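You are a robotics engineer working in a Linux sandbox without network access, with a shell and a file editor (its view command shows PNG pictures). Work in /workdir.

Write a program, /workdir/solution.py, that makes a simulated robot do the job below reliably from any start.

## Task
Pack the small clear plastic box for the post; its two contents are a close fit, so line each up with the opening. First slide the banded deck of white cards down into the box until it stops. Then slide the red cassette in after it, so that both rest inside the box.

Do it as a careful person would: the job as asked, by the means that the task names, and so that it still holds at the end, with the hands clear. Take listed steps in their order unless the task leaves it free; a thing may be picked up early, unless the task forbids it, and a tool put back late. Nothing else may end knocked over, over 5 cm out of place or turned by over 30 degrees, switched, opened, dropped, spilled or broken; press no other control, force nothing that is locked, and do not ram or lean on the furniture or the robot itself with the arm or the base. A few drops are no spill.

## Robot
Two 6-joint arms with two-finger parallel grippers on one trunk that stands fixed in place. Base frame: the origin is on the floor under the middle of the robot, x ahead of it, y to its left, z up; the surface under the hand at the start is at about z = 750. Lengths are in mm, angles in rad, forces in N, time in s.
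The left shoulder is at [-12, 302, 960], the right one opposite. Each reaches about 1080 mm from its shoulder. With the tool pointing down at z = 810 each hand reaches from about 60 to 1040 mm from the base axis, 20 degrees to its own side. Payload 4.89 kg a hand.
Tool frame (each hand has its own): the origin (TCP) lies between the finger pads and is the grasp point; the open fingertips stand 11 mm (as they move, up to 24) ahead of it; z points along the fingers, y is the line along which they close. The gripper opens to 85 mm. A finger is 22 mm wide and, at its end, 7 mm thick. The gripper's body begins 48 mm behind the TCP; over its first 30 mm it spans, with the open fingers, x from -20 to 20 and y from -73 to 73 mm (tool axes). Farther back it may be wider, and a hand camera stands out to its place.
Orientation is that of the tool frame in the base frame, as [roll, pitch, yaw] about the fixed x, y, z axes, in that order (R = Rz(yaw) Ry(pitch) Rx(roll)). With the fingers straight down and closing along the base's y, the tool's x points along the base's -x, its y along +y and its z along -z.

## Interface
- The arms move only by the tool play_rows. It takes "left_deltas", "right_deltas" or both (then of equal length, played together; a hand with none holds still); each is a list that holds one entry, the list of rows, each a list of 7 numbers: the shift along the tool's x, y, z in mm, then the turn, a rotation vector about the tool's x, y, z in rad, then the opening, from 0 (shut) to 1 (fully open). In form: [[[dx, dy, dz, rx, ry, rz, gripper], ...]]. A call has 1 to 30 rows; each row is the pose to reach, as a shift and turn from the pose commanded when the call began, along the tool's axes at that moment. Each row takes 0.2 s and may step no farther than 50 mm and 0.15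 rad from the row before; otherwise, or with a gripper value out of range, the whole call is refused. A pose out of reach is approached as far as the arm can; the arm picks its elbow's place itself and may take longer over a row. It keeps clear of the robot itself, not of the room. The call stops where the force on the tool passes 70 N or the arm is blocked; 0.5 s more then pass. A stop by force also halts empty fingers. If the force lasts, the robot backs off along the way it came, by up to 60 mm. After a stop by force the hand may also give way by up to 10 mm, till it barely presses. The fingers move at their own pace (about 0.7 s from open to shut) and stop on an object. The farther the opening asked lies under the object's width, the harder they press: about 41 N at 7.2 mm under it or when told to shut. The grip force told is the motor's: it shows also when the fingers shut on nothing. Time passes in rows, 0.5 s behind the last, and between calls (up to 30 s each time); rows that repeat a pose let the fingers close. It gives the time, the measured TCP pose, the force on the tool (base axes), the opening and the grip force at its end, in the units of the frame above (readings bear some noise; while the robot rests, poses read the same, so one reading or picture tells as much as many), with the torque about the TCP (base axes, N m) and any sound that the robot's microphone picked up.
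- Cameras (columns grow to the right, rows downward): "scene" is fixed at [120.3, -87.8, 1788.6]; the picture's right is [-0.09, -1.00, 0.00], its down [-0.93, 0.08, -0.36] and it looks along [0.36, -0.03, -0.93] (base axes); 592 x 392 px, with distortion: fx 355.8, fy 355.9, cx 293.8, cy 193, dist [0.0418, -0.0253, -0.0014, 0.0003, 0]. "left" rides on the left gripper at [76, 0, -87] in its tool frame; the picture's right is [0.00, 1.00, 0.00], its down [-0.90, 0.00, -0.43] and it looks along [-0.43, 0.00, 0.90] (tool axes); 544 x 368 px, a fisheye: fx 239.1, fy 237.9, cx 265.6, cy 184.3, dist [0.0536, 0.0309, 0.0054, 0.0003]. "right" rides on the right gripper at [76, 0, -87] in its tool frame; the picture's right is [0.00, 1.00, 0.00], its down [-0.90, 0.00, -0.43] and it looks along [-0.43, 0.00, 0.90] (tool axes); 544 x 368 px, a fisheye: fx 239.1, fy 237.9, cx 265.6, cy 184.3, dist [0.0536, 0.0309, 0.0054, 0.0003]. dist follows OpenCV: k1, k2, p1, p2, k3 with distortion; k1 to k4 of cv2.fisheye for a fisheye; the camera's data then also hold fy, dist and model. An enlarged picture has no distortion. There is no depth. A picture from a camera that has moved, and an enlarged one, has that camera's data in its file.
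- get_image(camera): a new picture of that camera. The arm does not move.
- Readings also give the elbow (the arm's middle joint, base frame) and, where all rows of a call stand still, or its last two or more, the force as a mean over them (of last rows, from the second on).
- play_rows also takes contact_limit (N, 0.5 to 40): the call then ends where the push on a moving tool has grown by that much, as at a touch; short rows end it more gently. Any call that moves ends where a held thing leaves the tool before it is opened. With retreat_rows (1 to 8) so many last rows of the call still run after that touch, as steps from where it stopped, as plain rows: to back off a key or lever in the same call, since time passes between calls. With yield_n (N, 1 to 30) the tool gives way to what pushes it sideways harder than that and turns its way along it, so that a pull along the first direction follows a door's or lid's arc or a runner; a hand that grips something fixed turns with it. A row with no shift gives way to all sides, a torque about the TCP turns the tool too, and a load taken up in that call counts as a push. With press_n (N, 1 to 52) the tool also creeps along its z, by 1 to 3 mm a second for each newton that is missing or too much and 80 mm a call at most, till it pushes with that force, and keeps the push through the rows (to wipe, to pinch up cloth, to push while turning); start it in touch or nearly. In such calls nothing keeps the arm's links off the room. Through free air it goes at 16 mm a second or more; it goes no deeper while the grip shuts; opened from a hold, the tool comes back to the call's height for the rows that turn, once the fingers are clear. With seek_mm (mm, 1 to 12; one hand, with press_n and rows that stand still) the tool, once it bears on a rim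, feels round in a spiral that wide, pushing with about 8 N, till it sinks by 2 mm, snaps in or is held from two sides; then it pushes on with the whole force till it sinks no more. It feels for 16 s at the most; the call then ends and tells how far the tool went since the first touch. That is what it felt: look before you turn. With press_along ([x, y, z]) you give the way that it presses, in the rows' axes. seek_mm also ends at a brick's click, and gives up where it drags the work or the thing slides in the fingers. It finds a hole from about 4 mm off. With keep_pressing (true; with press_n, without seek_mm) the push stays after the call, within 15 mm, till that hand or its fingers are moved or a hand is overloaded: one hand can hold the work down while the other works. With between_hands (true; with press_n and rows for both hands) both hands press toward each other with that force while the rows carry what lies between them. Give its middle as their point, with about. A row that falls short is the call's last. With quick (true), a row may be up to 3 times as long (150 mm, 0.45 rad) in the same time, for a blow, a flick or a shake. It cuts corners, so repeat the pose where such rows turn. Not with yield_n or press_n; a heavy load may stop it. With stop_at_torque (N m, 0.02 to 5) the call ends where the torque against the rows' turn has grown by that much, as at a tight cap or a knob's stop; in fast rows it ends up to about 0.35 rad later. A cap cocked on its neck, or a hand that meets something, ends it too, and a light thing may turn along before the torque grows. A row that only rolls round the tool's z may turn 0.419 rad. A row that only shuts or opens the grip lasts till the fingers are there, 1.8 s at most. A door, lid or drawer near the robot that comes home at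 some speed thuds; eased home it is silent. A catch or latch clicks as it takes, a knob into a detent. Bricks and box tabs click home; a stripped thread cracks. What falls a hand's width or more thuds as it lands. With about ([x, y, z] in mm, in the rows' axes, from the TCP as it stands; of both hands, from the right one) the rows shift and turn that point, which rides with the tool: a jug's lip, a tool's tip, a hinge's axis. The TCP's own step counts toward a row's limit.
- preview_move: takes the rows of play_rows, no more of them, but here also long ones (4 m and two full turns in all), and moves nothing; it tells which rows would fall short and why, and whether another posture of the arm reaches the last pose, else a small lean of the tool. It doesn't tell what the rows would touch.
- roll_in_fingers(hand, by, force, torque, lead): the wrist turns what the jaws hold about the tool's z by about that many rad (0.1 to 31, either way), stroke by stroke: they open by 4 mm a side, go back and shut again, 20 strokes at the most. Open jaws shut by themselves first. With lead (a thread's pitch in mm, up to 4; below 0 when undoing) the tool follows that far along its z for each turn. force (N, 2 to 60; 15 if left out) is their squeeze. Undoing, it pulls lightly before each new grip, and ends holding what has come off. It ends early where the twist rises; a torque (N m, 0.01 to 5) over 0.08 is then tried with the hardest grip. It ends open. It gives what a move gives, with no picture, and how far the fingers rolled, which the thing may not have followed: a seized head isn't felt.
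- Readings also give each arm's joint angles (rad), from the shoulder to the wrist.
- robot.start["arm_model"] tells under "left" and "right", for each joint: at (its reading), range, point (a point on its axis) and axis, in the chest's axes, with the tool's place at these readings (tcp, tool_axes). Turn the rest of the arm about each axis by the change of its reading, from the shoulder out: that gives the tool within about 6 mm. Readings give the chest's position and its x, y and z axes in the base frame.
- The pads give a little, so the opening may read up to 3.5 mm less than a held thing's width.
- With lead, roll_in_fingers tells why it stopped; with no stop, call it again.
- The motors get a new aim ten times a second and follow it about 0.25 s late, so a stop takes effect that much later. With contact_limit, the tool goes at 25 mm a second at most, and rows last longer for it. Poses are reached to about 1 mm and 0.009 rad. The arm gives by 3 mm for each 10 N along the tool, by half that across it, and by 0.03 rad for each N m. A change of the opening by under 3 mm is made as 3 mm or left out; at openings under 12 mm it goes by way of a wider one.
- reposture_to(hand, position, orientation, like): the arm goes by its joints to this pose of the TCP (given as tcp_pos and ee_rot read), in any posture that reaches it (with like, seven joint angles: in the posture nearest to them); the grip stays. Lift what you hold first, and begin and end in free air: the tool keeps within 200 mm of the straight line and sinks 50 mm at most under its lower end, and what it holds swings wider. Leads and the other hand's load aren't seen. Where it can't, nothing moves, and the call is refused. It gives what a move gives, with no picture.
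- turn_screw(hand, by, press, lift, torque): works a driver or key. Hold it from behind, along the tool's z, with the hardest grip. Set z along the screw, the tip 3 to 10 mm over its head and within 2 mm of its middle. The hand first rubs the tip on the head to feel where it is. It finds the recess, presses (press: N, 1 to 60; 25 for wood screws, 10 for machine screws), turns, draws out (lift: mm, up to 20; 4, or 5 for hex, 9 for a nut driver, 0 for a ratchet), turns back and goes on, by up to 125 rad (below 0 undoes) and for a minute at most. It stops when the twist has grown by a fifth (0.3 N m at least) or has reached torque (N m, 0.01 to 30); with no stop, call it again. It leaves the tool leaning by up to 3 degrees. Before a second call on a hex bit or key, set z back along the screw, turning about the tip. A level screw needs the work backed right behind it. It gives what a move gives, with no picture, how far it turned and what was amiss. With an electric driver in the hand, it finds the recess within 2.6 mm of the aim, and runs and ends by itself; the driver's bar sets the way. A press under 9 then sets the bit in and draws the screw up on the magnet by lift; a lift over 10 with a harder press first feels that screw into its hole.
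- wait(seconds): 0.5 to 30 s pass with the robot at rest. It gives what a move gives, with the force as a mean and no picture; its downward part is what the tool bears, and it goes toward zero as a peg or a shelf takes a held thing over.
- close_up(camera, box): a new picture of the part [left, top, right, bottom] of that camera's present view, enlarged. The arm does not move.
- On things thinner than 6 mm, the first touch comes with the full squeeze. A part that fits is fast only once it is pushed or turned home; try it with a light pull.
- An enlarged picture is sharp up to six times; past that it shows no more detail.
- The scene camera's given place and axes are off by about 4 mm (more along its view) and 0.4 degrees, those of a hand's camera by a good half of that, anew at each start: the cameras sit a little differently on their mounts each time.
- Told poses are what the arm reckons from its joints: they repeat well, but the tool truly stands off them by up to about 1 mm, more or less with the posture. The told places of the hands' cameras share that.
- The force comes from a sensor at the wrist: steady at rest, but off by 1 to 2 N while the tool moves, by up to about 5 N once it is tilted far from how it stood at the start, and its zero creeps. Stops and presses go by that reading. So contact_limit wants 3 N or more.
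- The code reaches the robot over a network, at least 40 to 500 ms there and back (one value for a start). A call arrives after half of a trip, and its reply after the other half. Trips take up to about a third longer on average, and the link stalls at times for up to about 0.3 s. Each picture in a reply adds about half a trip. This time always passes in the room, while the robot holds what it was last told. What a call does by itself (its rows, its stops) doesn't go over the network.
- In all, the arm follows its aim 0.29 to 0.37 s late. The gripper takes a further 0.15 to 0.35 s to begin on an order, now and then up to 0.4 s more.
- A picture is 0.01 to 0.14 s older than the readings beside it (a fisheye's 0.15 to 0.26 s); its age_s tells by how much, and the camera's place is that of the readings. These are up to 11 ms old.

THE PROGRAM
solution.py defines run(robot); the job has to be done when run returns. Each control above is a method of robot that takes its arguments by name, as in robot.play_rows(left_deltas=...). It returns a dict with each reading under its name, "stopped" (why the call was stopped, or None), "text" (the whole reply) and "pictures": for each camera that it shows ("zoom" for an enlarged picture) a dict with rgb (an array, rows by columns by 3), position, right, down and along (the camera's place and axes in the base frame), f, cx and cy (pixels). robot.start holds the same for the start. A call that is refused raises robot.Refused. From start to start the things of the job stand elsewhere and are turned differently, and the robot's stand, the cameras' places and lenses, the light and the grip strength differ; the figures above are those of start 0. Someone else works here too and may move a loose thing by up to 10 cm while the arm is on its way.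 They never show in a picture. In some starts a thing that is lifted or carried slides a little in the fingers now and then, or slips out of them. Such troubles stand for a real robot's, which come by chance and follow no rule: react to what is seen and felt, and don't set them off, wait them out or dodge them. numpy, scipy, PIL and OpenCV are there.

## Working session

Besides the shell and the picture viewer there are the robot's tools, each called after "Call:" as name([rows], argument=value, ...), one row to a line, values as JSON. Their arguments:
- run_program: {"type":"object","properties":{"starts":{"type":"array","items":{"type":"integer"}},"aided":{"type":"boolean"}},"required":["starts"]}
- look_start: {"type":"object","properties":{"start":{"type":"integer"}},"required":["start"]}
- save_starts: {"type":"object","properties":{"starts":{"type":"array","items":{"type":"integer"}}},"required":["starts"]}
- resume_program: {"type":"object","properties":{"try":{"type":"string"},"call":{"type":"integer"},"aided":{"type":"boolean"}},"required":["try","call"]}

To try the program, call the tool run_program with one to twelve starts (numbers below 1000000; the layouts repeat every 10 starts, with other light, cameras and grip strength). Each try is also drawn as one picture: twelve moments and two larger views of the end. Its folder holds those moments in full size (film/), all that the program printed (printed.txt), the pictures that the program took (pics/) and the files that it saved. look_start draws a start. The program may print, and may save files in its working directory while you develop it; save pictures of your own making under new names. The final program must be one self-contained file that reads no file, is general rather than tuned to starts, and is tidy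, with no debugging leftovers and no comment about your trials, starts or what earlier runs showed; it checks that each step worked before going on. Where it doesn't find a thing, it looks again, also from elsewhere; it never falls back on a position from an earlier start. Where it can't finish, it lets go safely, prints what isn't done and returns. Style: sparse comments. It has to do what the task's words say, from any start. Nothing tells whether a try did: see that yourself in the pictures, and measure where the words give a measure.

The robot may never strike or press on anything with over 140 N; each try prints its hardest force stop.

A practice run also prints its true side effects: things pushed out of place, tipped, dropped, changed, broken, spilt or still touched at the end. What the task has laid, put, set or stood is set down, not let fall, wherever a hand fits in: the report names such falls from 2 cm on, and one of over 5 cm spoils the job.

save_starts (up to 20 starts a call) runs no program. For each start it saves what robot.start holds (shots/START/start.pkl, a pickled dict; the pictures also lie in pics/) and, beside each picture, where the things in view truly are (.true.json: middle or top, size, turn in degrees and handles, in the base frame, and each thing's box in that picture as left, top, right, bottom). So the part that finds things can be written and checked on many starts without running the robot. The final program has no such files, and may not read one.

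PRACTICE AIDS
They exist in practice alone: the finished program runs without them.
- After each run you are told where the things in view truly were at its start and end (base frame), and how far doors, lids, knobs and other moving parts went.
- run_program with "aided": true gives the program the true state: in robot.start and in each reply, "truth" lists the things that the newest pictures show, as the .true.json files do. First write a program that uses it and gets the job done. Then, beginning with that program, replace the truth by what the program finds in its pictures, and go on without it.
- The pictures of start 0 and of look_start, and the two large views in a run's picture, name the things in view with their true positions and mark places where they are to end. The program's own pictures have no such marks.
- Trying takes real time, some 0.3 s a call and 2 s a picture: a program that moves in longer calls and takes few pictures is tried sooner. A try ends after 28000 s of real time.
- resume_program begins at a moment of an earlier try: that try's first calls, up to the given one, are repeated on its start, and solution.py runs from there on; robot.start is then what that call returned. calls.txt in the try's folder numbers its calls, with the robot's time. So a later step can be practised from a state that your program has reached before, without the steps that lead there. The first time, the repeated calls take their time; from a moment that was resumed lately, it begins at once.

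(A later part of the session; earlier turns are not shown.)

```bash
cd /workdir && cut -c1-260 runs/010_start43/log.txt; grep -n "hold\|feel\|lined\|PRINT\|STOP" runs/010_start40/log.txt | cut -c1-230 | head -40
```

```text
[7 t=7]   spot box 4 1 780 0.59(765.0 -348.1 796.1 | 69.8 0.0 0.0) 0.37(1258.3 164.2 786.8 | 113.9 0.0 0.0) 0.35(671.8 457.7 775.8 | 1.0 0.0 0.0)
[8 t=7]   spot box 1 1 110 0.68(765.7 -348.2 794.6 | 69.9 0.0 0.0) 0.52(761.8 -357.0 796.3 | 70.1 0.0 0.0) 0.39(758.5 -346.3 779.2 | 69.5 0.0 0.0)
[8 t=7]   spot deck 4 1 780 0.80(342.8 -31.3 736.3 | 58.1 0.0 0.0) 0.24(490.2 -170.2 759.6 | -112.3 0.0 0.0) 0.22(607.2 292.7 715.8 | -89.0 0.0 0.0)
[9 t=7]   spot deck 1 1 110 0.88(343.5 -36.2 750.6 | 58.1 0.0 0.0) 0.88(343.5 -36.1 750.4 | 58.0 0.0 0.0) 0.88(343.4 -36.1 750.3 | 58.0 0.0 0.0)
[9 t=7]   spot cassette 4 1 780 0.74(493.2 -168.2 747.1 | -111.5 0.0 0.0) 0.21(604.2 -58.7 777.6 | 91.4 0.0 0.0) 0.16(607.0 -29.0 760.9 | -89.9 0.0 0.0)
[10 t=7]   spot cassette 1 1 110 0.81(494.6 -166.5 732.9 | -112.3 0.0 0.0) 0.81(494.6 -166.5 732.9 | -112.3 0.0 0.0) 0.75(491.3 -170.3 754.2 | -112.1 0.0 0.0)
[14 t=33]   spot box 2 1 150 0.55(762.8 -363.3 795.8 | 70.1 0.0 0.0) 0.43(757.0 -379.6 795.9 | 70.0 0.0 0.0) 0.32(773.8 -333.1 795.5 | 70.2 0.0 0.0)
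[14 t=33]   spot box 2 9 150 0.55(763.9 -360.2 795.8 | 70.3 0.0 0.0) 0.55(762.9 -363.3 795.8 | 70.1 0.0 0.0) 0.36(765.4 -360.5 805.4 | 70.2 0.0 0.0)
[14 t=33]   spot box 2 0 150 
[14 t=33] locate right box (763.9 -360.2 795.8 | 70.3 0.0 0.0) TRUE [762.0, -358.0, 784.0] yaw -110.0 tilt None
[26 t=58] box (761.6 -359.4 798.0 | 70.0 0.0 0.0) TRUE [762.0, -358.0, 784.0] yaw -110.0 tilt None mount [ 2.61 -1.11 -1.88] [ 0.07  0.04 -0.04]
[31 t=72]   spot deck 2 1 150 0.88(340.1 -47.8 751.3 | 58.3 -0.2 -2.3) 0.88(340.1 -47.8 751.3 | 58.3 -0.2 -2.5) 0.37(319.1 -34.8 750.6 | 58.2 -0.4 -2.0)
[31 t=72] locate right deck (340.1 -47.8 751.3 | 58.3 -0.2 -2.3) TRUE [340.0, -46.0, 755.0] yaw 58.0 tilt 0
[35 t=84] feel False (362.0 -10.9 770.6 | -121.8 -8.1 2.4) goal (361.7 -11.5 770.6 | -121.9 -7.8 2.3) [0.5, 0.6, 1.1]
[38 t=88] hold True r 0.81 grip (-43.5 0.2 19.8 | -0.4 -8.2 1.1) item (339.9 -48.3 760.0 | 58.9 -0.3 -1.1) low 753.7 gap 58.1 TRUE [340.0, -47.0, 763.0] yaw 59.0 tilt 0
[38 t=88] via [339.89 -48.29 759.98] [ 380. -260.  750.] [ 765.68 -348.08  869.85]
[41 t=100] hold False r 0.21 grip (-43.5 0.2 19.8 | -0.4 -8.2 1.1) item (766.7 -345.9 868.7 | -109.9 -6.8 -0.1) low 857.2 gap 58.1 TRUE [766.0, -346.0, 873.0] yaw -110.0 tilt 7
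[41 t=100] track True (761.5 -359.2 798.1 | 70.1 0.0 0.0) sup 0.74 TRUE [762.0, -358.0, 784.0] yaw -110.0 tilt None
[42 t=102] lined (762.7 -354.3 846.1 | 70.5 24.6 0.2) goal (763.0 -355.0 846.8 | 70.1 24.5 0.0) err [0.84 0.4 ] wrist [ 673.92 -450.09 1124.88]
[43 t=107] feel False (752.3 -384.3 843.4 | 70.0 16.2 1.0) goal (752.1 -383.7 842.0 | 70.0 16.4 1.1) [-0.1, 0.8, 1.9]
[44 t=107] hold False r 0.18 grip (-43.5 0.2 19.8 | -0.4 -8.2 1.1) item (763.0 -354.8 807.4 | -109.6 -24.4 -0.0) low 781.7 gap 58.1 TRUE [763.0, -354.0, 811.0] yaw -110.0 tilt 24
[51 t=121]   spot deck 2 1 150 0.73(762.4 -356.8 787.8 | -109.2 -1.6 4.6) 0.71(763.0 -356.9 787.3 | -108.3 -0.9 0.2) 0.35(785.0 -364.1 784.2 | -108.1 -0.3 -9.7)
[51 t=121] locate right deck (762.4 -356.8 787.8 | -109.2 -1.6 4.6) TRUE [763.0, -356.0, 791.0] yaw -108.0 tilt 0
[55 t=129]   spot box 2 1 150 0.62(762.6 -360.0 798.4 | 70.8 0.0 0.0) 0.43(758.6 -371.3 798.5 | 70.9 0.0 0.0) 0.37(767.2 -346.8 798.4 | 70.6 0.0 0.0)
[55 t=129] locate right box (762.6 -360.0 798.4 | 70.8 0.0 0.0) TRUE [763.0, -359.0, 784.0] yaw -109.0 tilt None
[55 t=129] inside False (2.9 1.2 -10.6 | -179.9 -1.6 4.6) dz 0.9
[57 t=133] PRINT the deck is not where it was
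[62 t=143]   spot deck 2 1 150 0.71(762.4 -356.9 787.9 | -109.2 -1.6 5.1) 0.71(762.9 -356.9 787.4 | -108.3 -0.9 -0.8) 0.37(784.6 -364.1 784.4 | -108.6 -0.5 -9.9)
[62 t=143] locate right deck (762.4 -356.9 787.9 | -109.2 -1.6 5.1) TRUE [763.0, -356.0, 791.0] yaw -108.0 tilt 0
[66 t=151]   spot box 2 1 150 0.61(762.5 -359.8 798.3 | 70.7 0.0 0.0) 0.42(758.6 -370.8 798.3 | 70.8 0.0 0.0) 0.36(766.3 -345.1 806.0 | 70.7 0.0 0.0)
[66 t=151] locate right box (762.5 -359.8 798.3 | 70.7 0.0 0.0) TRUE [763.0, -359.0, 784.0] yaw -109.0 tilt None
[66 t=151] inside False (2.7 1.1 -10.4 | -180.0 -1.6 5.1) dz 1.1
[70 t=159] feel False (748.0 -393.9 806.4 | 70.8 1.8 -5.0) goal (748.0 -393.7 806.1 | 70.8 1.6 -5.1) [0.1, 0.6, 0.1]
[72 t=163] PRINT the fingers missed the deck
[77 t=173]   spot deck 2 1 150 0.69(761.0 -356.1 787.9 | -109.7 -1.2 5.4) 0.36(783.3 -363.6 783.6 | -109.1 -0.1 -9.8) 0.18(754.9 -372.5 791.4 | -110.0 -2.9 -3.9)
[77 t=173] locate right deck (761.0 -356.1 787.9 | -109.7 -1.2 5.4) TRUE [761.0, -355.0, 791.0] yaw -109.0 tilt 0
[81 t=181]   spot box 2 1 150 0.62(761.2 -359.0 798.3 | 70.1 0.0 0.0) 0.42(755.7 -374.3 798.0 | 70.1 0.0 0.0) 0.37(765.3 -343.8 806.5 | 70.2 0.0 0.0)
[81 t=181] locate right box (761.2 -359.0 798.3 | 70.1 0.0 0.0) TRUE [762.0, -358.0, 784.0] yaw -110.0 tilt None
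[81 t=181] inside False (2.6 1.2 -10.4 | -179.8 -1.2 5.4) dz 1.1
[85 t=189] feel False (745.9 -392.0 807.9 | 69.4 9.1 -5.3) goal (746.1 -391.7 808.6 | 69.2 9.1 -5.4) [-0.4, 0.7, 1.0]
[87 t=193] PRINT the fingers missed the deck
[92 t=202]   spot deck 2 1 150 0.72(759.5 -355.0 788.2 | -109.9 -1.4 1.4) 0.36(780.9 -363.0 785.5 | -111.1 -1.4 -10.9) 0.32(728.6 -343.8 788.7 | -109.9 -1.2 -2.3)
[92 t=202] locate right deck (759.5 -355.0 788.2 | -109.9 0.0 0.0) TRUE [760.0, -354.0, 791.0] yaw -110.0 tilt 0
[96 t=210]   spot box 2 1 150 0.63(759.4 -358.0 798.1 | 69.1 0.0 0.0) 0.42(755.2 -368.9 797.9 | 69.0 0.0 0.0) 0.35(767.8 -336.1 798.1 | 68.9 0.0 0.0)
[96 t=210] locate right box (759.4 -358.0 798.1 | 69.1 0.0 0.0) TRUE [760.0, -357.0, 784.0] yaw -111.0 tilt None
[96 t=210] inside True (2.8 0.9 -10.0 | -179.0 0.0 0.0) dz 1.5
[101 t=222]   spot cassette 2 1 150 0.76(488.9 -180.3 751.3 | -112.0 -0.8 1.1) 0.76(488.9 -180.3 751.3 | -112.0 -0.7 1.1) 0.23(490.6 -183.1 724.1 | -102.3 -5.4 12.7)
[101 t=222] locate right cassette (488.9 -180.3 751.3 | -112.0 0.0 0.0) TRUE [489.0, -179.0, 755.0] yaw -112.0 tilt 0
[105 t=233] feel False (470.6 -224.2 771.2 | 68.3 -16.2 -0.2) goal (470.9 -224.1 771.2 | 68.1 -16.0 0.0) [-0.2, 0.5, 0.9]
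[108 t=237] hold True r 0.77 grip (-50.6 -0.3 20.0 | 0.2 -16.6 -0.3) item (489.5 -177.2 761.0 | -112.0 -0.5 -0.1) low 755.9 gap 63.6 TRUE [489.0, -179.0, 765.0] yaw -112.0 tilt 0
[108 t=237] via [ 489.46 -177.25  761.05] [ 580. -240.  750.] [ 755.07 -369.17  866.4 ]
[111 t=248] hold True r 0.73 grip (-52.2 0.3 20.1 | 0.2 -16.6 -0.4) item (754.6 -370.7 865.6 | 69.3 -4.3 0.0) low 857.2 gap 63.6 TRUE [756.0, -367.0, 869.0] yaw 69.0 tilt 4
[111 t=248] track True (758.4 -360.3 798.2 | 68.8 0.0 0.0) sup 0.65 TRUE [760.0, -357.0, 784.0] yaw -111.0 tilt None
[114 t=253] lined (757.9 -361.4 837.2 | -111.2 13.0 -0.2) goal (757.9 -361.5 837.1 | -111.2 13.0 0.0) err [0.06 0.06] wrist [ 678.95 -436.14 1112.93]
[115 t=258]   STOP stopped in row 16 (right hand): the force on the tool changed by as much as was asked; the commanded pose now lies on the row's line, as far along as the tool got [775.4, -318.0, 840.0] [0.1, 0.4, 1.5] 63.6
[115 t=258]   text stopped in row 16 (right hand): the force on the tool changed by as much as was asked; the commanded pose now lies on the row's line, as far along as the tool got
[115 t=258] feel True (775.4 -318.0 840.0 | -111.0 -3.6 -0.5) goal (775.0 -318.3 838.5 | -111.0 -3.6 -0.5) [0.1, 0.4, 1.5]
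[116 t=258] hold True r 0.68 grip (-51.3 0.0 19.3 | 0.1 -16.8 -0.6) item (758.9 -360.5 809.6 | 68.9 -13.2 -0.1) low 793.5 gap 63.6 TRUE [760.0, -358.0, 813.0] yaw 69.0 tilt 13
[123 t=271]   spot cassette 2 1 150 0.62(759.6 -358.1 797.6 | 68.8 0.7 -3.8) 0.40(762.7 -358.8 796.7 | 73.1 1.3 -4.9) 0.36(764.3 -360.2 799.1 | -110.8 4.7 1.6)
[123 t=271] locate right cassette (759.6 -358.1 797.6 | 68.8 0.7 -3.8) TRUE [760.0, -357.0, 801.0] yaw 69.0 tilt 0
[127 t=281]   spot box 2 1 150 0.51(759.5 -358.0 797.5 | 69.0 0.0 0.0) 0.17(737.1 -349.3 797.4 | 68.5 0.0 0.0) 0.12(706.6 -367.6 798.4 | 164.5 0.0 0.0)
[127 t=281]   spot box 2 9 150 0.52(759.5 -358.0 797.5 | 69.0 0.0 0.0) 0.52(759.5 -358.0 797.5 | 69.0 0.0 0.0) 0.19(762.1 -359.5 796.0 | 68.7 0.0 0.0)
[127 t=281]   spot box 2 0 150 
[127 t=281] locate right box (759.5 -358.0 797.5 | 69.0 0.0 0.0) TRUE [760.0, -356.0, 784.0] yaw -111.0 tilt None
[127 t=281] inside True (0.0 -0.2 0.1 | -0.2 0.7 -3.8) dz 1.3
[128 t=290] END real 351
12:[35 t=73] feel False (381.8 38.2 774.4 | 156.2 -8.4 -0.1) goal (381.4 38.5 774.8 | 155.9 -8.0 0.0) [-0.3, -0.7, -0.6]
13:[38 t=77] hold True r 0.81 grip (-43.3 0.7 17.7 | -0.1 -8.3 -0.2) item (342.3 56.7 766.2 | -23.6 -0.1 -0.6) low 760.4 gap 58.0 TRUE [343.0, 56.0, 765.0] yaw -23.0 tilt 1
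15:[41 t=85] hold False r 0.24 grip (-43.3 0.7 17.7 | -0.1 -8.3 -0.2) item (765.4 -345.4 875.3 | -109.9 -7.3 0.0) low 863.4 gap 58.0 TRUE [764.0, -346.0, 874.0] yaw -110.0 tilt 7
17:[42 t=87] lined (763.4 -353.1 852.9 | 69.7 25.9 -0.1) goal (763.3 -352.8 852.9 | 69.9 26.0 0.0) err [-0.29 -0.06] wrist [ 671.56 -443.21 1127.7 ]
18:[43 t=92]   STOP stopped in row 21 (right hand): the force on the tool changed by as much as was asked; the commanded pose now lies on the row's line, as far along as the tool got [751.9, -382.3, 847.7] [-0.3, -0.9, 0.7] 58.0
20:[43 t=92] feel True (751.9 -382.3 847.7 | 69.6 17.6 -0.3) goal (751.9 -382.1 846.6 | 69.6 17.6 -0.3) [-0.3, -0.9, 0.7]
21:[44 t=92] hold True r 0.45 grip (-32.9 0.5 18.2 | -0.1 18.8 -0.2) item (763.9 -351.3 830.1 | -110.3 1.2 0.1) low 823.5 gap 58.0 TRUE [763.0, -354.0, 812.0] yaw -110.0 tilt 26
22:[47 t=95] hold True r 0.84 grip (-43.2 -0.5 17.8 | 0.1 -7.3 0.1) item (763.5 -350.0 860.5 | -110.5 -34.9 0.5) low 827.2 gap 58.0 TRUE [763.0, -352.0, 859.0] yaw -110.0 tilt 36
24:[48 t=97] lined (762.1 -354.9 852.5 | 70.3 25.9 0.2) goal (762.6 -354.7 852.8 | 70.0 26.0 0.0) err [0.67 0.29] wrist [ 675.21 -442.09 1127.35]
25:[49 t=103]   STOP stopped in row 21 (right hand): the force on the tool changed by as much as was asked; the commanded pose now lies on the row's line, as far along as the tool got [752.7, -384.5, 848.7] [-1.1, -0.9, 0.4] 58.0
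27:[49 t=103] feel True (752.7 -384.5 848.7 | 70.4 18.3 0.0) goal (752.1 -384.3 846.8 | 70.4 18.7 0.3) [-1.1, -0.9, 0.4]
28:[50 t=103] hold True r 0.48 grip (-33.5 -0.3 20.2 | 0.4 20.0 0.1) item (764.0 -352.4 829.5 | -110.0 1.7 0.0) low 822.5 gap 58.0 TRUE [763.0, -357.0, 813.0] yaw -109.0 tilt 27
29:[53 t=106] hold True r 0.85 grip (-43.0 -0.3 18.3 | 0.4 -6.6 0.2) item (763.3 -353.4 861.1 | -109.9 -34.9 0.2) low 827.9 gap 58.0 TRUE [763.0, -355.0, 860.0] yaw -109.0 tilt 37
31:[54 t=108] lined (763.7 -354.4 851.9 | 69.9 25.3 0.1) goal (763.0 -354.9 852.4 | 70.0 25.5 0.0) err [-0.59 -0.48] wrist [ 677.67 -441.92 1127.21]
32:[55 t=113]   STOP stopped in row 21 (right hand): the force on the tool changed by as much as was asked; the commanded pose now lies on the row's line, as far along as the tool got [753.2, -384.0, 849.1] [-1.0, -0.4, 0.6] 58.0
34:[55 t=113] feel True (753.2 -384.0 849.1 | 70.2 18.4 0.3) goal (753.4 -383.7 846.2 | 70.3 18.7 0.5) [-1.0, -0.4, 0.6]
35:[56 t=113] hold True r 0.48 grip (-33.7 -0.5 19.8 | 0.4 19.3 0.3) item (764.5 -351.9 829.9 | -110.2 0.9 -0.0) low 823.5 gap 58.0 TRUE [763.0, -356.0, 813.0] yaw -109.0 tilt 27
36:[59 t=116] hold True r 0.86 grip (-43.3 -0.4 17.9 | 0.2 -7.0 0.2) item (763.4 -352.6 860.7 | -109.9 -34.8 0.0) low 827.6 gap 58.0 TRUE [763.0, -354.0, 860.0] yaw -109.0 tilt 36
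38:[60 t=118] lined (763.5 -353.8 852.5 | 69.7 25.2 -0.0) goal (763.1 -353.8 852.4 | 69.8 25.5 -0.0) err [-0.5  -0.33] wrist [ 675.6  -443.03 1127.53]
39:[61 t=123]   STOP stopped in row 21 (right hand): the force on the tool changed by as much as was asked; the commanded pose now lies on the row's line, as far along as the tool got [753.3, -384.1, 848.5] [-0.8, -0.8, 1.4] 58.0
41:[61 t=123] feel True (753.3 -384.1 848.5 | 69.9 18.1 0.2) goal (752.9 -383.5 845.9 | 69.9 18.2 0.3) [-0.8, -0.8, 1.4]
42:[62 t=123] hold True r 0.47 grip (-31.9 -0.4 18.4 | 0.5 22.7 0.2) item (764.6 -352.8 832.7 | -110.6 4.6 -0.0) low 823.2 gap 58.0 TRUE [763.0, -356.0, 813.0] yaw -110.0 tilt 26
43:[65 t=126] hold True r 0.78 grip (-42.9 -0.4 17.4 | 0.2 -8.5 -0.0) item (762.7 -352.7 858.9 | -109.5 -40.2 -0.4) low 822.2 gap 58.0 TRUE [763.0, -354.0, 858.0] yaw -109.0 tilt 40
45:[66 t=128] lined (764.3 -352.5 852.5 | 69.9 25.8 0.0) goal (764.0 -352.0 852.7 | 69.8 26.0 -0.0) err [-0.45 -0.48] wrist [ 674.3  -444.06 1127.4 ]
46:[67 t=133]   STOP stopped in row 21 (right hand): the force on the tool changed by as much as was asked; the commanded pose now lies on the row's line, as far along as the tool got [754.6, -381.8, 847.3] [-1.0, -0.8, 0.2] 58.0
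48:[67 t=133] feel True (754.6 -381.8 847.3 | 70.0 17.3 -0.0) goal (754.0 -381.8 846.0 | 70.0 17.4 0.1) [-1.0, -0.8, 0.2]
49:[68 t=133] hold True r 0.47 grip (-31.8 -0.8 17.8 | 0.4 22.3 -0.0) item (765.4 -350.3 832.3 | -110.4 5.0 -0.0) low 822.5 gap 58.0 TRUE [765.0, -353.0, 812.0] yaw -110.0 tilt 26
50:[70 t=136] PRINT the deck keeps meeting the rim
52:[72 t=143]   STOP stopped in row 8 (right hand): the force on the tool changed by as much as was asked; the commanded pose now lies on the row's line, as far along as the tool got [489.4, -291.0, 772.4] [-1.6, -0.2, 0.8] 58.0
54:[72 t=143] feel True (489.4 -291.0 772.4 | 70.4 21.9 0.1) goal (489.4 -291.0 771.4 | 70.4 22.0 0.1) [-1.6, -0.2, 0.8]
57:[84 t=170] feel False (511.2 -226.5 775.9 | -110.0 15.9 -0.2) goal (511.4 -226.6 776.3 | -109.7 16.0 0.0) [1.1, 0.2, -0.1]
58:[87 t=174] hold False r 0.30 grip (-34.6 0.0 19.4 | 0.0 16.0 0.0) item (499.2 -259.5 766.4 | -110.0 0.1 -0.1) low 760.7 gap 58.0 TRUE [500.0, -260.0, 765.0] yaw -109.0 tilt 0
60:[90 t=183] hold False r 0.20 grip (-34.6 0.0 19.4 | 0.0 16.0 0.0) item (767.0 -344.9 875.2 | 69.7 8.1 -0.0) low 862.7 gap 58.0 TRUE [767.0, -345.0, 874.0] yaw 70.0 tilt 8
62:[91 t=186] lined (763.9 -352.2 854.2 | 70.0 27.6 -0.2) goal (763.7 -352.2 853.8 | 69.9 27.5 -0.0) err [-0.11 -0.23] wrist [ 732.89 -357.54 1100.06]
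63:[92 t=190] feel False (756.6 -372.0 847.0 | 69.9 43.3 -0.2) goal (756.4 -372.6 846.2 | 69.9 43.6 -0.2) [-2.6, 0.1, 3.0]
64:[93 t=190] hold False r 0.16 grip (-34.6 0.0 19.4 | 0.0 16.0 0.0) item (764.1 -351.5 813.9 | 69.9 27.3 -0.2) low 786.0 gap 58.0 TRUE [764.0, -352.0, 813.0] yaw 71.0 tilt 27
70:[109 t=222]   STOP stopped in row 5 (right hand): the force on the tool changed by as much as was asked; the commanded pose now lies on the row's line, as far along as the tool got [745.6, -391.7, 832.3] [-0.1, -0.1, 1.5] 76.0
72:[109 t=222] feel True (745.6 -391.7 832.3 | 68.9 4.9 -2.1) goal (745.5 -391.8 819.2 | 68.8 5.0 -2.1) [-0.1, -0.1, 1.5]
73:[109 t=222] PRINT the fingers met something beside the deck
79:[123 t=248]   STOP stopped in row 3 (right hand): the force on the tool changed by as much as was asked; the commanded pose now lies on the row's line, as far along as the tool got [746.9, -388.3, 831.0] [0.0, 0.0, 0.9] 76.0
```

```bash
cd /workdir && ls && wc -l src/*.py && cat build.sh && cat src/core.py src/view.py
```

```text
__pycache__
build.sh
dev.py
lib.py
mont.py
old
pics
runs
shots
solution.py
src
start0
t_blk.py
t_box.py
t_find.py
t_items.py
t_ov.py
t_reach.py
t_rect.py
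tools_a.py
tri.py
   77 src/core.py
   57 src/debug.py
  150 src/find.py
   93 src/fit.py
  154 src/hand.py
  340 src/job.py
   75 src/view.py
  946 total
#!/bin/sh
cd /workdir
cat src/core.py src/view.py src/fit.py src/find.py src/hand.py src/job.py > solution.py
[ "$1" = final ] || cat src/debug.py >> solution.py
python3 -m py_compile solution.py && wc -l solution.py
"""Packs a deck of cards and then a cassette into a clear box.

The fingers don't fit into the box beside either thing. So each is held by one end, slid in at a slant
till its far end rests, and let go just over the rim. Everything is found by fitting its edges to pictures.
"""
import cv2
import numpy as np
from scipy.spatial.transform import Rotation as Rot

UP = np.array([0., 0., 1.])
LEVEL = np.array([1., 1., 0.])
FINGERS_DOWN = np.diag([-1., 1., -1.])
DESK = 750.
FREE_AIR = 915.
ARM_SPAN, WRIST_SIDE, WRIST_LINK, TOOL_LENGTH = 817., 134., 100., 242.
FULL_GAP = 85.
BOX_WALL, BOX_FLOOR = 2., 3.
MOUNT_SIGMA = np.array([2.5, 2.5, 4., 0.005, 0.005, 0.005])
SLIDE = np.array([10., 10., 2., 0., 0., 0.15])
STAND = np.array([10., 10., 15., 0., 0., 0.15])
TUMBLE = np.array([8., 8., 8., 0.12, 0.12, 0.12])
IN_FINGERS = np.array([5., 0.7, 4., 0.01, 0.08, 0.008])


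class Setback(Exception):
    pass


class Dropped(Setback):
    pass


def unit(v):
    return v / np.linalg.norm(v)


def attitude(yaw, pitch=0., roll=0.):
    return Rot.from_euler('ZYX', [yaw, pitch, roll]).as_matrix()


class Pose:
    def __init__(self, p, R=np.eye(3)):
        self.p, self.R = np.array(p, float), R

    def __call__(self, points):
        return self.p + points @ self.R.T

    def __mul__(self, other):
        return Pose(self(other.p), self.R @ other.R)

    def inv(self):
        return Pose(-self.R.T @ self.p, self.R.T)

    def moved(self, d):
        return self * Pose(d[:3], Rot.from_rotvec(d[3:]).as_matrix())

    def raised(self, dz):
        return Pose(self.p + dz * UP, self.R)

    def spun(self, angle):
        return Pose(self.p, self.R @ attitude(angle))

    @property
    def yaw(self):
        return np.arctan2(self.R[1, 0], self.R[0, 0])

    @property
    def tilt(self):
        return np.arccos(min(1., abs(self.R[2, 2])))


def corners(size):
    return np.array([[x, y, z] for x in (1, -1) for y in (1, -1) for z in (1, -1)]) * np.divide(size, 2)


def apart(a, b):
    return np.linalg.norm((a - b) * LEVEL, axis=-1)


def crosses(eye, points, pose, size):
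    """Which sight lines from eye to points pass through a block."""
    back = pose.inv()
    a, d = back(eye), back(points) - back(eye)
    d = np.where(np.abs(d) < 1e-9, 1e-9, d)
    t0, t1 = (-np.divide(size, 2) - a) / d, (np.divide(size, 2) - a) / d
    near, far = np.minimum(t0, t1).max(-1), np.maximum(t0, t1).min(-1)
    return (near < far) & (near < 1) & (far > 0)


class View:
    """A picture with its camera. mount corrects the camera's told place; blocks hide what is behind them."""

    def __init__(self, pic, black, mount, blocks=()):
        self.log = cv2.GaussianBlur(np.log(np.maximum(pic['rgb'] - black, 0) + 10).astype(np.float32), (0, 0), 0.7)
        self.size = np.array(self.log.shape[1::-1])
        self.told = Pose(pic['position'], Rot.from_matrix(np.transpose([pic['right'], pic['down'], pic['along']])).as_matrix())
        self.cam = self.told.moved(mount)
        self.focal = np.array([pic['f'], pic.get('fy', pic['f'])])
        self.centre = np.array([pic['cx'], pic['cy']])
        self.model, self.dist = pic.get('model'), pic.get('dist')
        self.blocks = list(blocks)

    def project(self, points, cam=None):
        cam = cam or self.cam
        q = (points - cam.p) @ cam.R
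        if self.model == 'fisheye':
            r = np.maximum(np.hypot(q[..., 0], q[..., 1]), 1e-9)
            t = np.minimum(np.arctan2(r, q[..., 2]), 1.5)
            xy = q[..., :2] * (t * np.polyval([*self.dist[::-1], 1], t * t) / r)[..., None]
        else:
            xy = q[..., :2] / np.maximum(q[..., 2:], 1.)
            if self.model == 'radial':
                xy = xy * np.polyval([self.dist[1], self.dist[0], 1], np.minimum((xy * xy).sum(-1, keepdims=True), 1.3))
        return xy * self.focal + self.centre

    def sees(self, points):
        uv = self.project(points)
        ok = ((uv > 3) & (uv < self.size - 4)).all(-1)
        if self.model == 'fisheye':
            ok &= np.linalg.norm(uv - self.centre, axis=-1) < 1.17 * self.focal[0]
        for pose, size in self.blocks:
            ok[ok] = ~crosses(self.cam.p, points[ok], pose, size)
        return ok

    def sample(self, uv, blur=0.):
        image = cv2.GaussianBlur(self.log, (0, 0), blur) if blur > 0.6 else self.log
        maps = uv.reshape(len(uv), -1, 2).astype(np.float32)
        return cv2.remap(image, maps, None, cv2.INTER_LINEAR, borderMode=cv2.BORDER_REPLICATE).reshape(*uv.shape[:-1], 3)

    def grain(self, point):
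        return np.linalg.norm(point - self.cam.p) / self.focal[0]


class Camera:
    def __init__(self, robot, name):
        self.robot, self.name, self.mount = robot, name, np.zeros(6)
        pic = robot.start['pictures'][name]
        rgb = pic['rgb'].reshape(-1, 3)
        self.black = 0.9 * np.percentile(rgb[rgb.min(1) > 3], 2, axis=0)
        self.first = View(pic, self.black, self.mount)

    def look(self, box=None, blocks=()):
        if box is None:
            pic = self.robot.get_image(camera=self.name)['pictures'][self.name]
        else:
            pic = self.robot.close_up(camera=self.name, box=[int(v) for v in box])['pictures']['zoom']
        return View(pic, self.black, self.mount, blocks)

    def frame(self, points, told):
        uv = self.first.project(points, told.moved(self.mount))
        low = np.clip(uv.min(0), 0, self.first.size - 40)
        return [*low, *np.clip(uv.max(0), low + 40, self.first.size)]
```

```bash
cd /workdir && cat src/fit.py src/find.py
```

```text
class Shape:
    """A block's edges and the marks on its top, cut into short pieces.

    rod is the edges' radius if the block is see-through. A mark is (from, to), with its lighter side on the left.
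    """

    def __init__(self, name, size, inset=(0., 0., 0.), rod=0., marks=()):
        self.name, self.size, self.rod = name, np.array(size, float), rod
        self.half = self.size / 2 - inset
        axes, lines = np.eye(3), []
        for k in range(3):
            for a in (axes[k - 1], -axes[k - 1]):
                for b in (axes[k - 2], -axes[k - 2]):
                    lines.append(((a + b - axes[k]) * self.half, (a + b + axes[k]) * self.half, a, b, 0.))
        lines += [(np.r_[p, self.half[2]], np.r_[q, self.half[2]], UP, UP, 1.) for p, q in marks]
        pieces = []
        for p, q, a, b, signed in lines:
            along, length = unit(q - p), np.linalg.norm(q - p) - 4
            n = int(length / 8)
            pieces += [(p + along * (2 + length * (i + 0.5) / n), along, a, b, signed * np.cross(UP, along)) for i in range(n)]
        self.points, self.along, self.face_a, self.face_b, self.lighter = np.array(pieces).transpose(1, 0, 2)

    def shown(self, view, pose):
        world, along = pose(self.points), self.along @ pose.R.T
        sight = pose.inv()(view.cam.p) - self.points
        sight /= np.linalg.norm(sight, axis=1, keepdims=True)
        ok = view.sees(world - 4 * along) & view.sees(world + 4 * along) & (np.abs((sight * self.along).sum(1)) < 0.93)
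        if not self.rod:
            ok &= np.maximum((sight * self.face_a).sum(1), (sight * self.face_b).sum(1)) > 0.12
        return np.flatnonzero(ok)


def contrast(a, b=None):
    if b is None:
        return np.sqrt((a * a).mean(-1))
    return np.sqrt(np.maximum((a * b).mean(-1), 0)) + 0.3 * np.minimum(contrast(a), contrast(b))


class Trace:
    """Looks across each shown piece of a shape for the line that it makes in a view."""

    def __init__(self, view, shape, pose, reach):
        self.view, self.index = view, shape.shown(view, pose)
        self.points = shape.points[self.index]
        if not len(self.index):
            return
        world, along = pose(self.points), shape.along[self.index] @ pose.R.T
        run = view.project(world[:, None] + along[:, None] * np.linspace(-3.5, 3.5, 9)[:, None])
        self.uv = run[:, 4]
        d = run[:, -1] - run[:, 0]
        self.normal = np.stack([-d[:, 1], d[:, 0]], 1) / np.linalg.norm(d, axis=1, keepdims=True)
        pixels = lambda move: ((view.project(world + move) - self.uv) * self.normal).sum(1)
        across = np.cross(along, world - view.cam.p)
        self.scale = np.abs(pixels(across / np.linalg.norm(across, axis=1, keepdims=True)))
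        grain = view.grain(pose.p)
        step = max(0.2, grain / 2, reach / 30)
        soft = max(2, round(1.2 * grain / step))
        rod = max(round(shape.rod / step), soft) if shape.rod else 0
        n = int(reach / step) + 1
        s = np.arange(-n - soft - rod, n + soft + rod + 1) * step
        profile = view.sample(run[:, None] + (s[None, :, None] * (self.normal * self.scale[:, None])[:, None])[:, :, None]).mean(2)
        rise = profile[:, 2 * soft:] - profile[:, :-2 * soft]
        if rod:
            answer = contrast(rise[:, :-2 * rod], -rise[:, 2 * rod:])
        else:
            answer = contrast(rise) * (rise.mean(-1) * pixels(shape.lighter[self.index] @ pose.R.T)[:, None] > -1e-6)
        left, mid, right = answer[:, :-2], answer[:, 1:-1], answer[:, 2:]
        peak = (mid > left) & (mid >= right)
        self.offset = (np.arange(1 - n, n) + peak * (right - left) / np.maximum(4 * mid - 2 * left - 2 * right, 1e-9)) * step
        floor = np.quantile(answer, 0.3, axis=1, keepdims=True)
        self.strength = peak * np.tanh(np.maximum(mid - 1.5 * floor - 0.008, 0) / 0.06)
        self.raw = peak * mid

    def shift(self, pose, cam=None):
        return ((self.view.project(pose(self.points), cam) - self.uv) * self.normal).sum(1) / self.scale

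    def match(self, shift, width):
        gap = self.offset - shift[:, None]
        weight = self.strength * np.exp(-0.5 * (gap / width) ** 2)
        best = (weight * self.raw ** 0.3).argmax(1)[:, None]
        return np.take_along_axis(gap, best, 1)[:, 0], np.take_along_axis(weight, best, 1)[:, 0]


def ring(left, bottom, right, top):
    turns = [(left, bottom), (right, bottom), (right, top), (left, top)]
    return list(zip(turns, turns[1:] + turns[:1]))


BOX = Shape('box', (118, 70, 40), inset=(1.5, 1.5, 1.5), rod=1.4)
DECK = Shape('deck', (100, 58, 11), marks=[((24.5, -29), (24.5, 29)), ((36.5, 29), (36.5, -29))])
CASSETTE = Shape('cassette', (100, 63.6, 9.5), inset=(0, 0, 0.8), marks=ring(-44.8, -7.6, 44.8, 27.6) + ring(12, -2, -12, 10))


def roam(traces, slope, reach):
    """A wide random search for the step, in units of its looseness, that lays most pieces on lines."""
    axis = np.arange(-reach - 2, reach + 2.1, 0.5)
    field = np.concatenate([np.stack([t.match(np.full(len(t.index), s), 1.2)[1] for s in axis], 1) for t in traces])
    spread = np.minimum(1., reach / 2 / (np.abs(slope).max(0) + 1e-9))
    noise = np.random.default_rng(0).normal(size=(6, 600, slope.shape[1])) * spread
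    best = np.zeros((1, slope.shape[1]))
    for k, steps in enumerate(noise):
        steps = np.r_[best, np.resize(best, steps.shape) + steps * 0.55 ** k]
        cells = np.clip(np.round((steps @ slope.T - axis[0]) * 2), 0, len(axis) - 1).astype(int)
        score = field[np.arange(len(field)), cells].sum(1) - 0.3 * (steps ** 2).sum(1)
        best = steps[np.argsort(-score)[:40 >> k]]
    return best[0]


def fit(shape, pose, views, loose, reach=10., mount=None):
    """Moves pose, within about loose, till its edges lie on the lines seen; with mount, the cameras too."""
    sigma = np.r_[loose, np.zeros(6) if mount is None else MOUNT_SIGMA]
    free = np.flatnonzero(sigma)
    x = np.r_[np.zeros(6), np.zeros(6) if mount is None else mount]
    cam = lambda view, x: view.cam if mount is None else view.told.moved(x[6:])
    for stage, width in enumerate((1.5, 1.2, 0.6, 0.4)):
        traces = [Trace(v, shape, pose.moved(x[:6]), 3. if stage else reach) for v in views]
        traces = [t for t in traces if len(t.index)]
        if not traces:
            break
        shifts = lambda x: [t.shift(pose.moved(x[:6]), cam(t.view, x)) for t in traces]
        slope = np.stack([np.concatenate(shifts(x + np.eye(12)[i] * sigma / 100)) for i in free], 1)
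        slope = (slope - np.concatenate(shifts(x))[:, None]) * 100
        if not stage:
            x[free] += sigma[free] * roam(traces, slope, reach)
        grains = [t.view.grain(pose.p) for t in traces]
        trust = np.concatenate([np.full(len(t.index), (0.3 + g / 2) ** -2) for t, g in zip(traces, grains)])
        for _ in range(3):
            gap, weight = np.concatenate([t.match(s, max(width, 0.8 * g)) for t, s, g in zip(traces, shifts(x), grains)], 1)
            weighted = slope.T * weight * trust
            x[free] += sigma[free] * np.linalg.solve(weighted @ slope + np.eye(len(free)), weighted @ gap - x[free] / sigma[free])
        for v in views:
            v.cam = cam(v, x)
    if mount is not None:
        mount[:] = x[6:]
    return pose.moved(x[:6])


def support(shape, pose, views):
    """The share of the shown edges that lie on a line, less what chance would give."""
    hits = []
    for v in views:
        t = Trace(v, shape, pose, 9.)
        if len(t.index):
            width = 0.6 + 0.6 * v.grain(pose.p)
            on, *off = [t.match(np.full(len(t.index), s), width)[1] for s in (0., -8., -5., 5., 8.)]
            hits.append(on - 0.7 * np.mean(off, 0))
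    hits = np.concatenate(hits or [[0.]])
    return hits.sum() / max(len(hits), 20)


def likeness(shape, pose, view):
    """0 to 1: how well the colours of the top show the deck's band, the cassette's red or the box's light rim."""
    def colours(xs, ys):
        points = pose(np.stack(np.broadcast_arrays(np.array(xs, float)[:, None], np.array(ys, float), shape.half[2]), -1))
        return np.where(view.sees(points)[..., None], view.sample(view.project(points)), np.nan)

    def grade(values, full):
        values = values[np.isfinite(values)]
        return np.clip(np.median(values) / full, 0, 1) if len(values) > 2 else 0.

    rows = np.linspace(-24, 24, 7)
    if shape is DECK:
        before, band, after = colours([21, 31, 41], rows)
        darker = np.minimum(before, after)[:, 2] - band[:, 2]
        tanner = ((before + after) / 2 - band) @ [-1, 0, 1]
        plain = 0.12 - np.abs(np.diff(colours(np.linspace(-44, 20, 9), rows), axis=0)).mean(-1)
        return grade(darker, 0.1) * grade(0.9 - darker, 0.2) * grade(tanner, 0.05) * grade(plain, 0.06)
    if shape is CASSETTE:
        red = lambda xs, ys: colours(xs, ys) @ [1, -1, 0]
        frame = [red([x], rows) - red([0.85 * x], rows.clip(-4)) for x in (-47.4, 47.4)]
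        strip = red(rows * 1.6, [-26, -19]) - red(rows * 1.6, [25, 13])
        return np.mean([grade(part, 0.25) for part in (*frame, strip)]) ** 2
    rims = colours(rows * 2, np.add.outer([-shape.half[1], shape.half[1]], [-4, 0, 4]).ravel()).mean(-1).reshape(-1, 3)
    return grade(rims @ [-0.5, 1, -0.5], 0.05)


def overhead(views, plane, half, step):
    """The views laid onto a plane: colours, their slopes and where they are known."""
    axis = np.arange(-int(half / step), int(half / step) + 1) * step
    points = plane(np.stack([*np.meshgrid(axis, axis), np.zeros((len(axis),) * 2)], -1))
    layers = np.zeros((len(axis), len(axis), 10), np.float32)
    for v in views:
        seen = cv2.erode(v.sees(points).astype(np.uint8), np.ones((3, 3))) > 0
        image = v.sample(v.project(points), blur=step / v.grain(plane.p) / 2.5)
        slopes = [cv2.Sobel(image, -1, *order, scale=0.25) for order in ((1, 0), (0, 1))]
        layers[seen] = np.dstack([image, *slopes, seen])[seen]
    return layers


def outline_score(shape, slopes, yaw, step):
    """For each cell, in axes turned by yaw: how well the shape's outline shows round it."""
    n = len(slopes)
    size = np.round(shape.half[:2] / step).astype(int)
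    gx, gy, seen = cv2.split(cv2.warpAffine(slopes, cv2.getRotationMatrix2D((n // 2, n // 2), np.degrees(yaw), 1.), (n, n)))
    sides = []
    for k, (a, b) in enumerate(attitude(-yaw)[:2, :2].tolist()):
        span = lambda along, across: (along, across) if k else (across, along)
        rise = cv2.blur(a * gx + b * gy, span(int(8 / step) | 1, 1))
        answer = np.minimum(np.roll(rise, 1, 1 - k), -np.roll(rise, -1, 1 - k)) if shape.rod else np.abs(rise)
        line = cv2.dilate(np.tanh(np.maximum(answer - 0.01, 0) / 0.06), np.ones(span(1, 2)[::-1]))
        line = cv2.blur(line - 0.7 * cv2.blur(line, span(1, int(30 / step) | 1)) + 0.2 * (1 - seen), span(2 * size[1 - k] - 3, 1))
        sides += [np.roll(line, size[k], 1 - k), np.roll(line, -size[k], 1 - k)]
    score = (2 * sum(sides) / 4 + np.minimum.reduce(sides)) / 3 * (seen > 0.5)
    edge = size.max()
    score[:edge] = score[-edge:] = score[:, :edge] = score[:, -edge:] = 0
    return score


def outlines(shape, views, plane, half):
    """Poses with their middle on a plane where the shape's outline shows."""
    top, step = shape.half[2], 2. if half > 150 else 1.5
    levels = [overhead(views, plane * Pose(z * UP), half, step) for z in ((top, -top) if shape.rod else (top,))]
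    levels = [np.dstack([m[..., 3:6].mean(-1), m[..., 6:9].mean(-1), m[..., 9]]) for m in levels]
    found = []
    for yaw in np.radians(np.arange(0, 180, 5)):
        score = sum(outline_score(shape, slopes, yaw, step) for slopes in levels) / len(levels)
        cells = np.argwhere((score == cv2.dilate(score, np.ones((7, 7)))) & (score > 0.15))
        found += [(score[row, col], yaw, col - len(score) // 2, row - len(score) // 2) for row, col in cells]
    return [(score, plane.spun(yaw) * Pose([x * step, y * step, 0])) for score, yaw, x, y in sorted(found)[:-400:-1]]


def rating(shape, pose, views):
    return support(shape, pose, views) * min(1., 0.4 + max(likeness(shape, pose, v) for v in views))


def spot(shape, views, planes, half, loose, keep=6):
    """The likeliest poses of a shape near some planes, as (rating, pose), best first."""
    found = sorted((f for plane in planes for f in outlines(shape, views, plane, half)), key=lambda f: -f[0])[:400]
    if not shape.rod:
        centres = np.array([pose.p for _, pose in found]).reshape(-1, 3)
        clear = np.array([v.sees(centres) for v in views]).T
        found = [(score * (0.2 + likeness(shape, pose.spun(end), views[np.argmax(seen)])), pose.spun(end))
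                 for (score, pose), seen in zip(found, clear) for end in (0, np.pi)]
    tried, rated = [], []
    for _, pose in sorted(found, key=lambda f: -f[0]):
        outline = pose(corners(shape.size))
        if len(tried) < keep and all(np.linalg.norm(outline - other) > 36 for other in tried):
            tried.append(outline)
            pose = fit(shape, pose, views, loose)
            rated.append((rating(shape, pose, views), pose))
    return sorted(rated, key=lambda f: -f[0])
```

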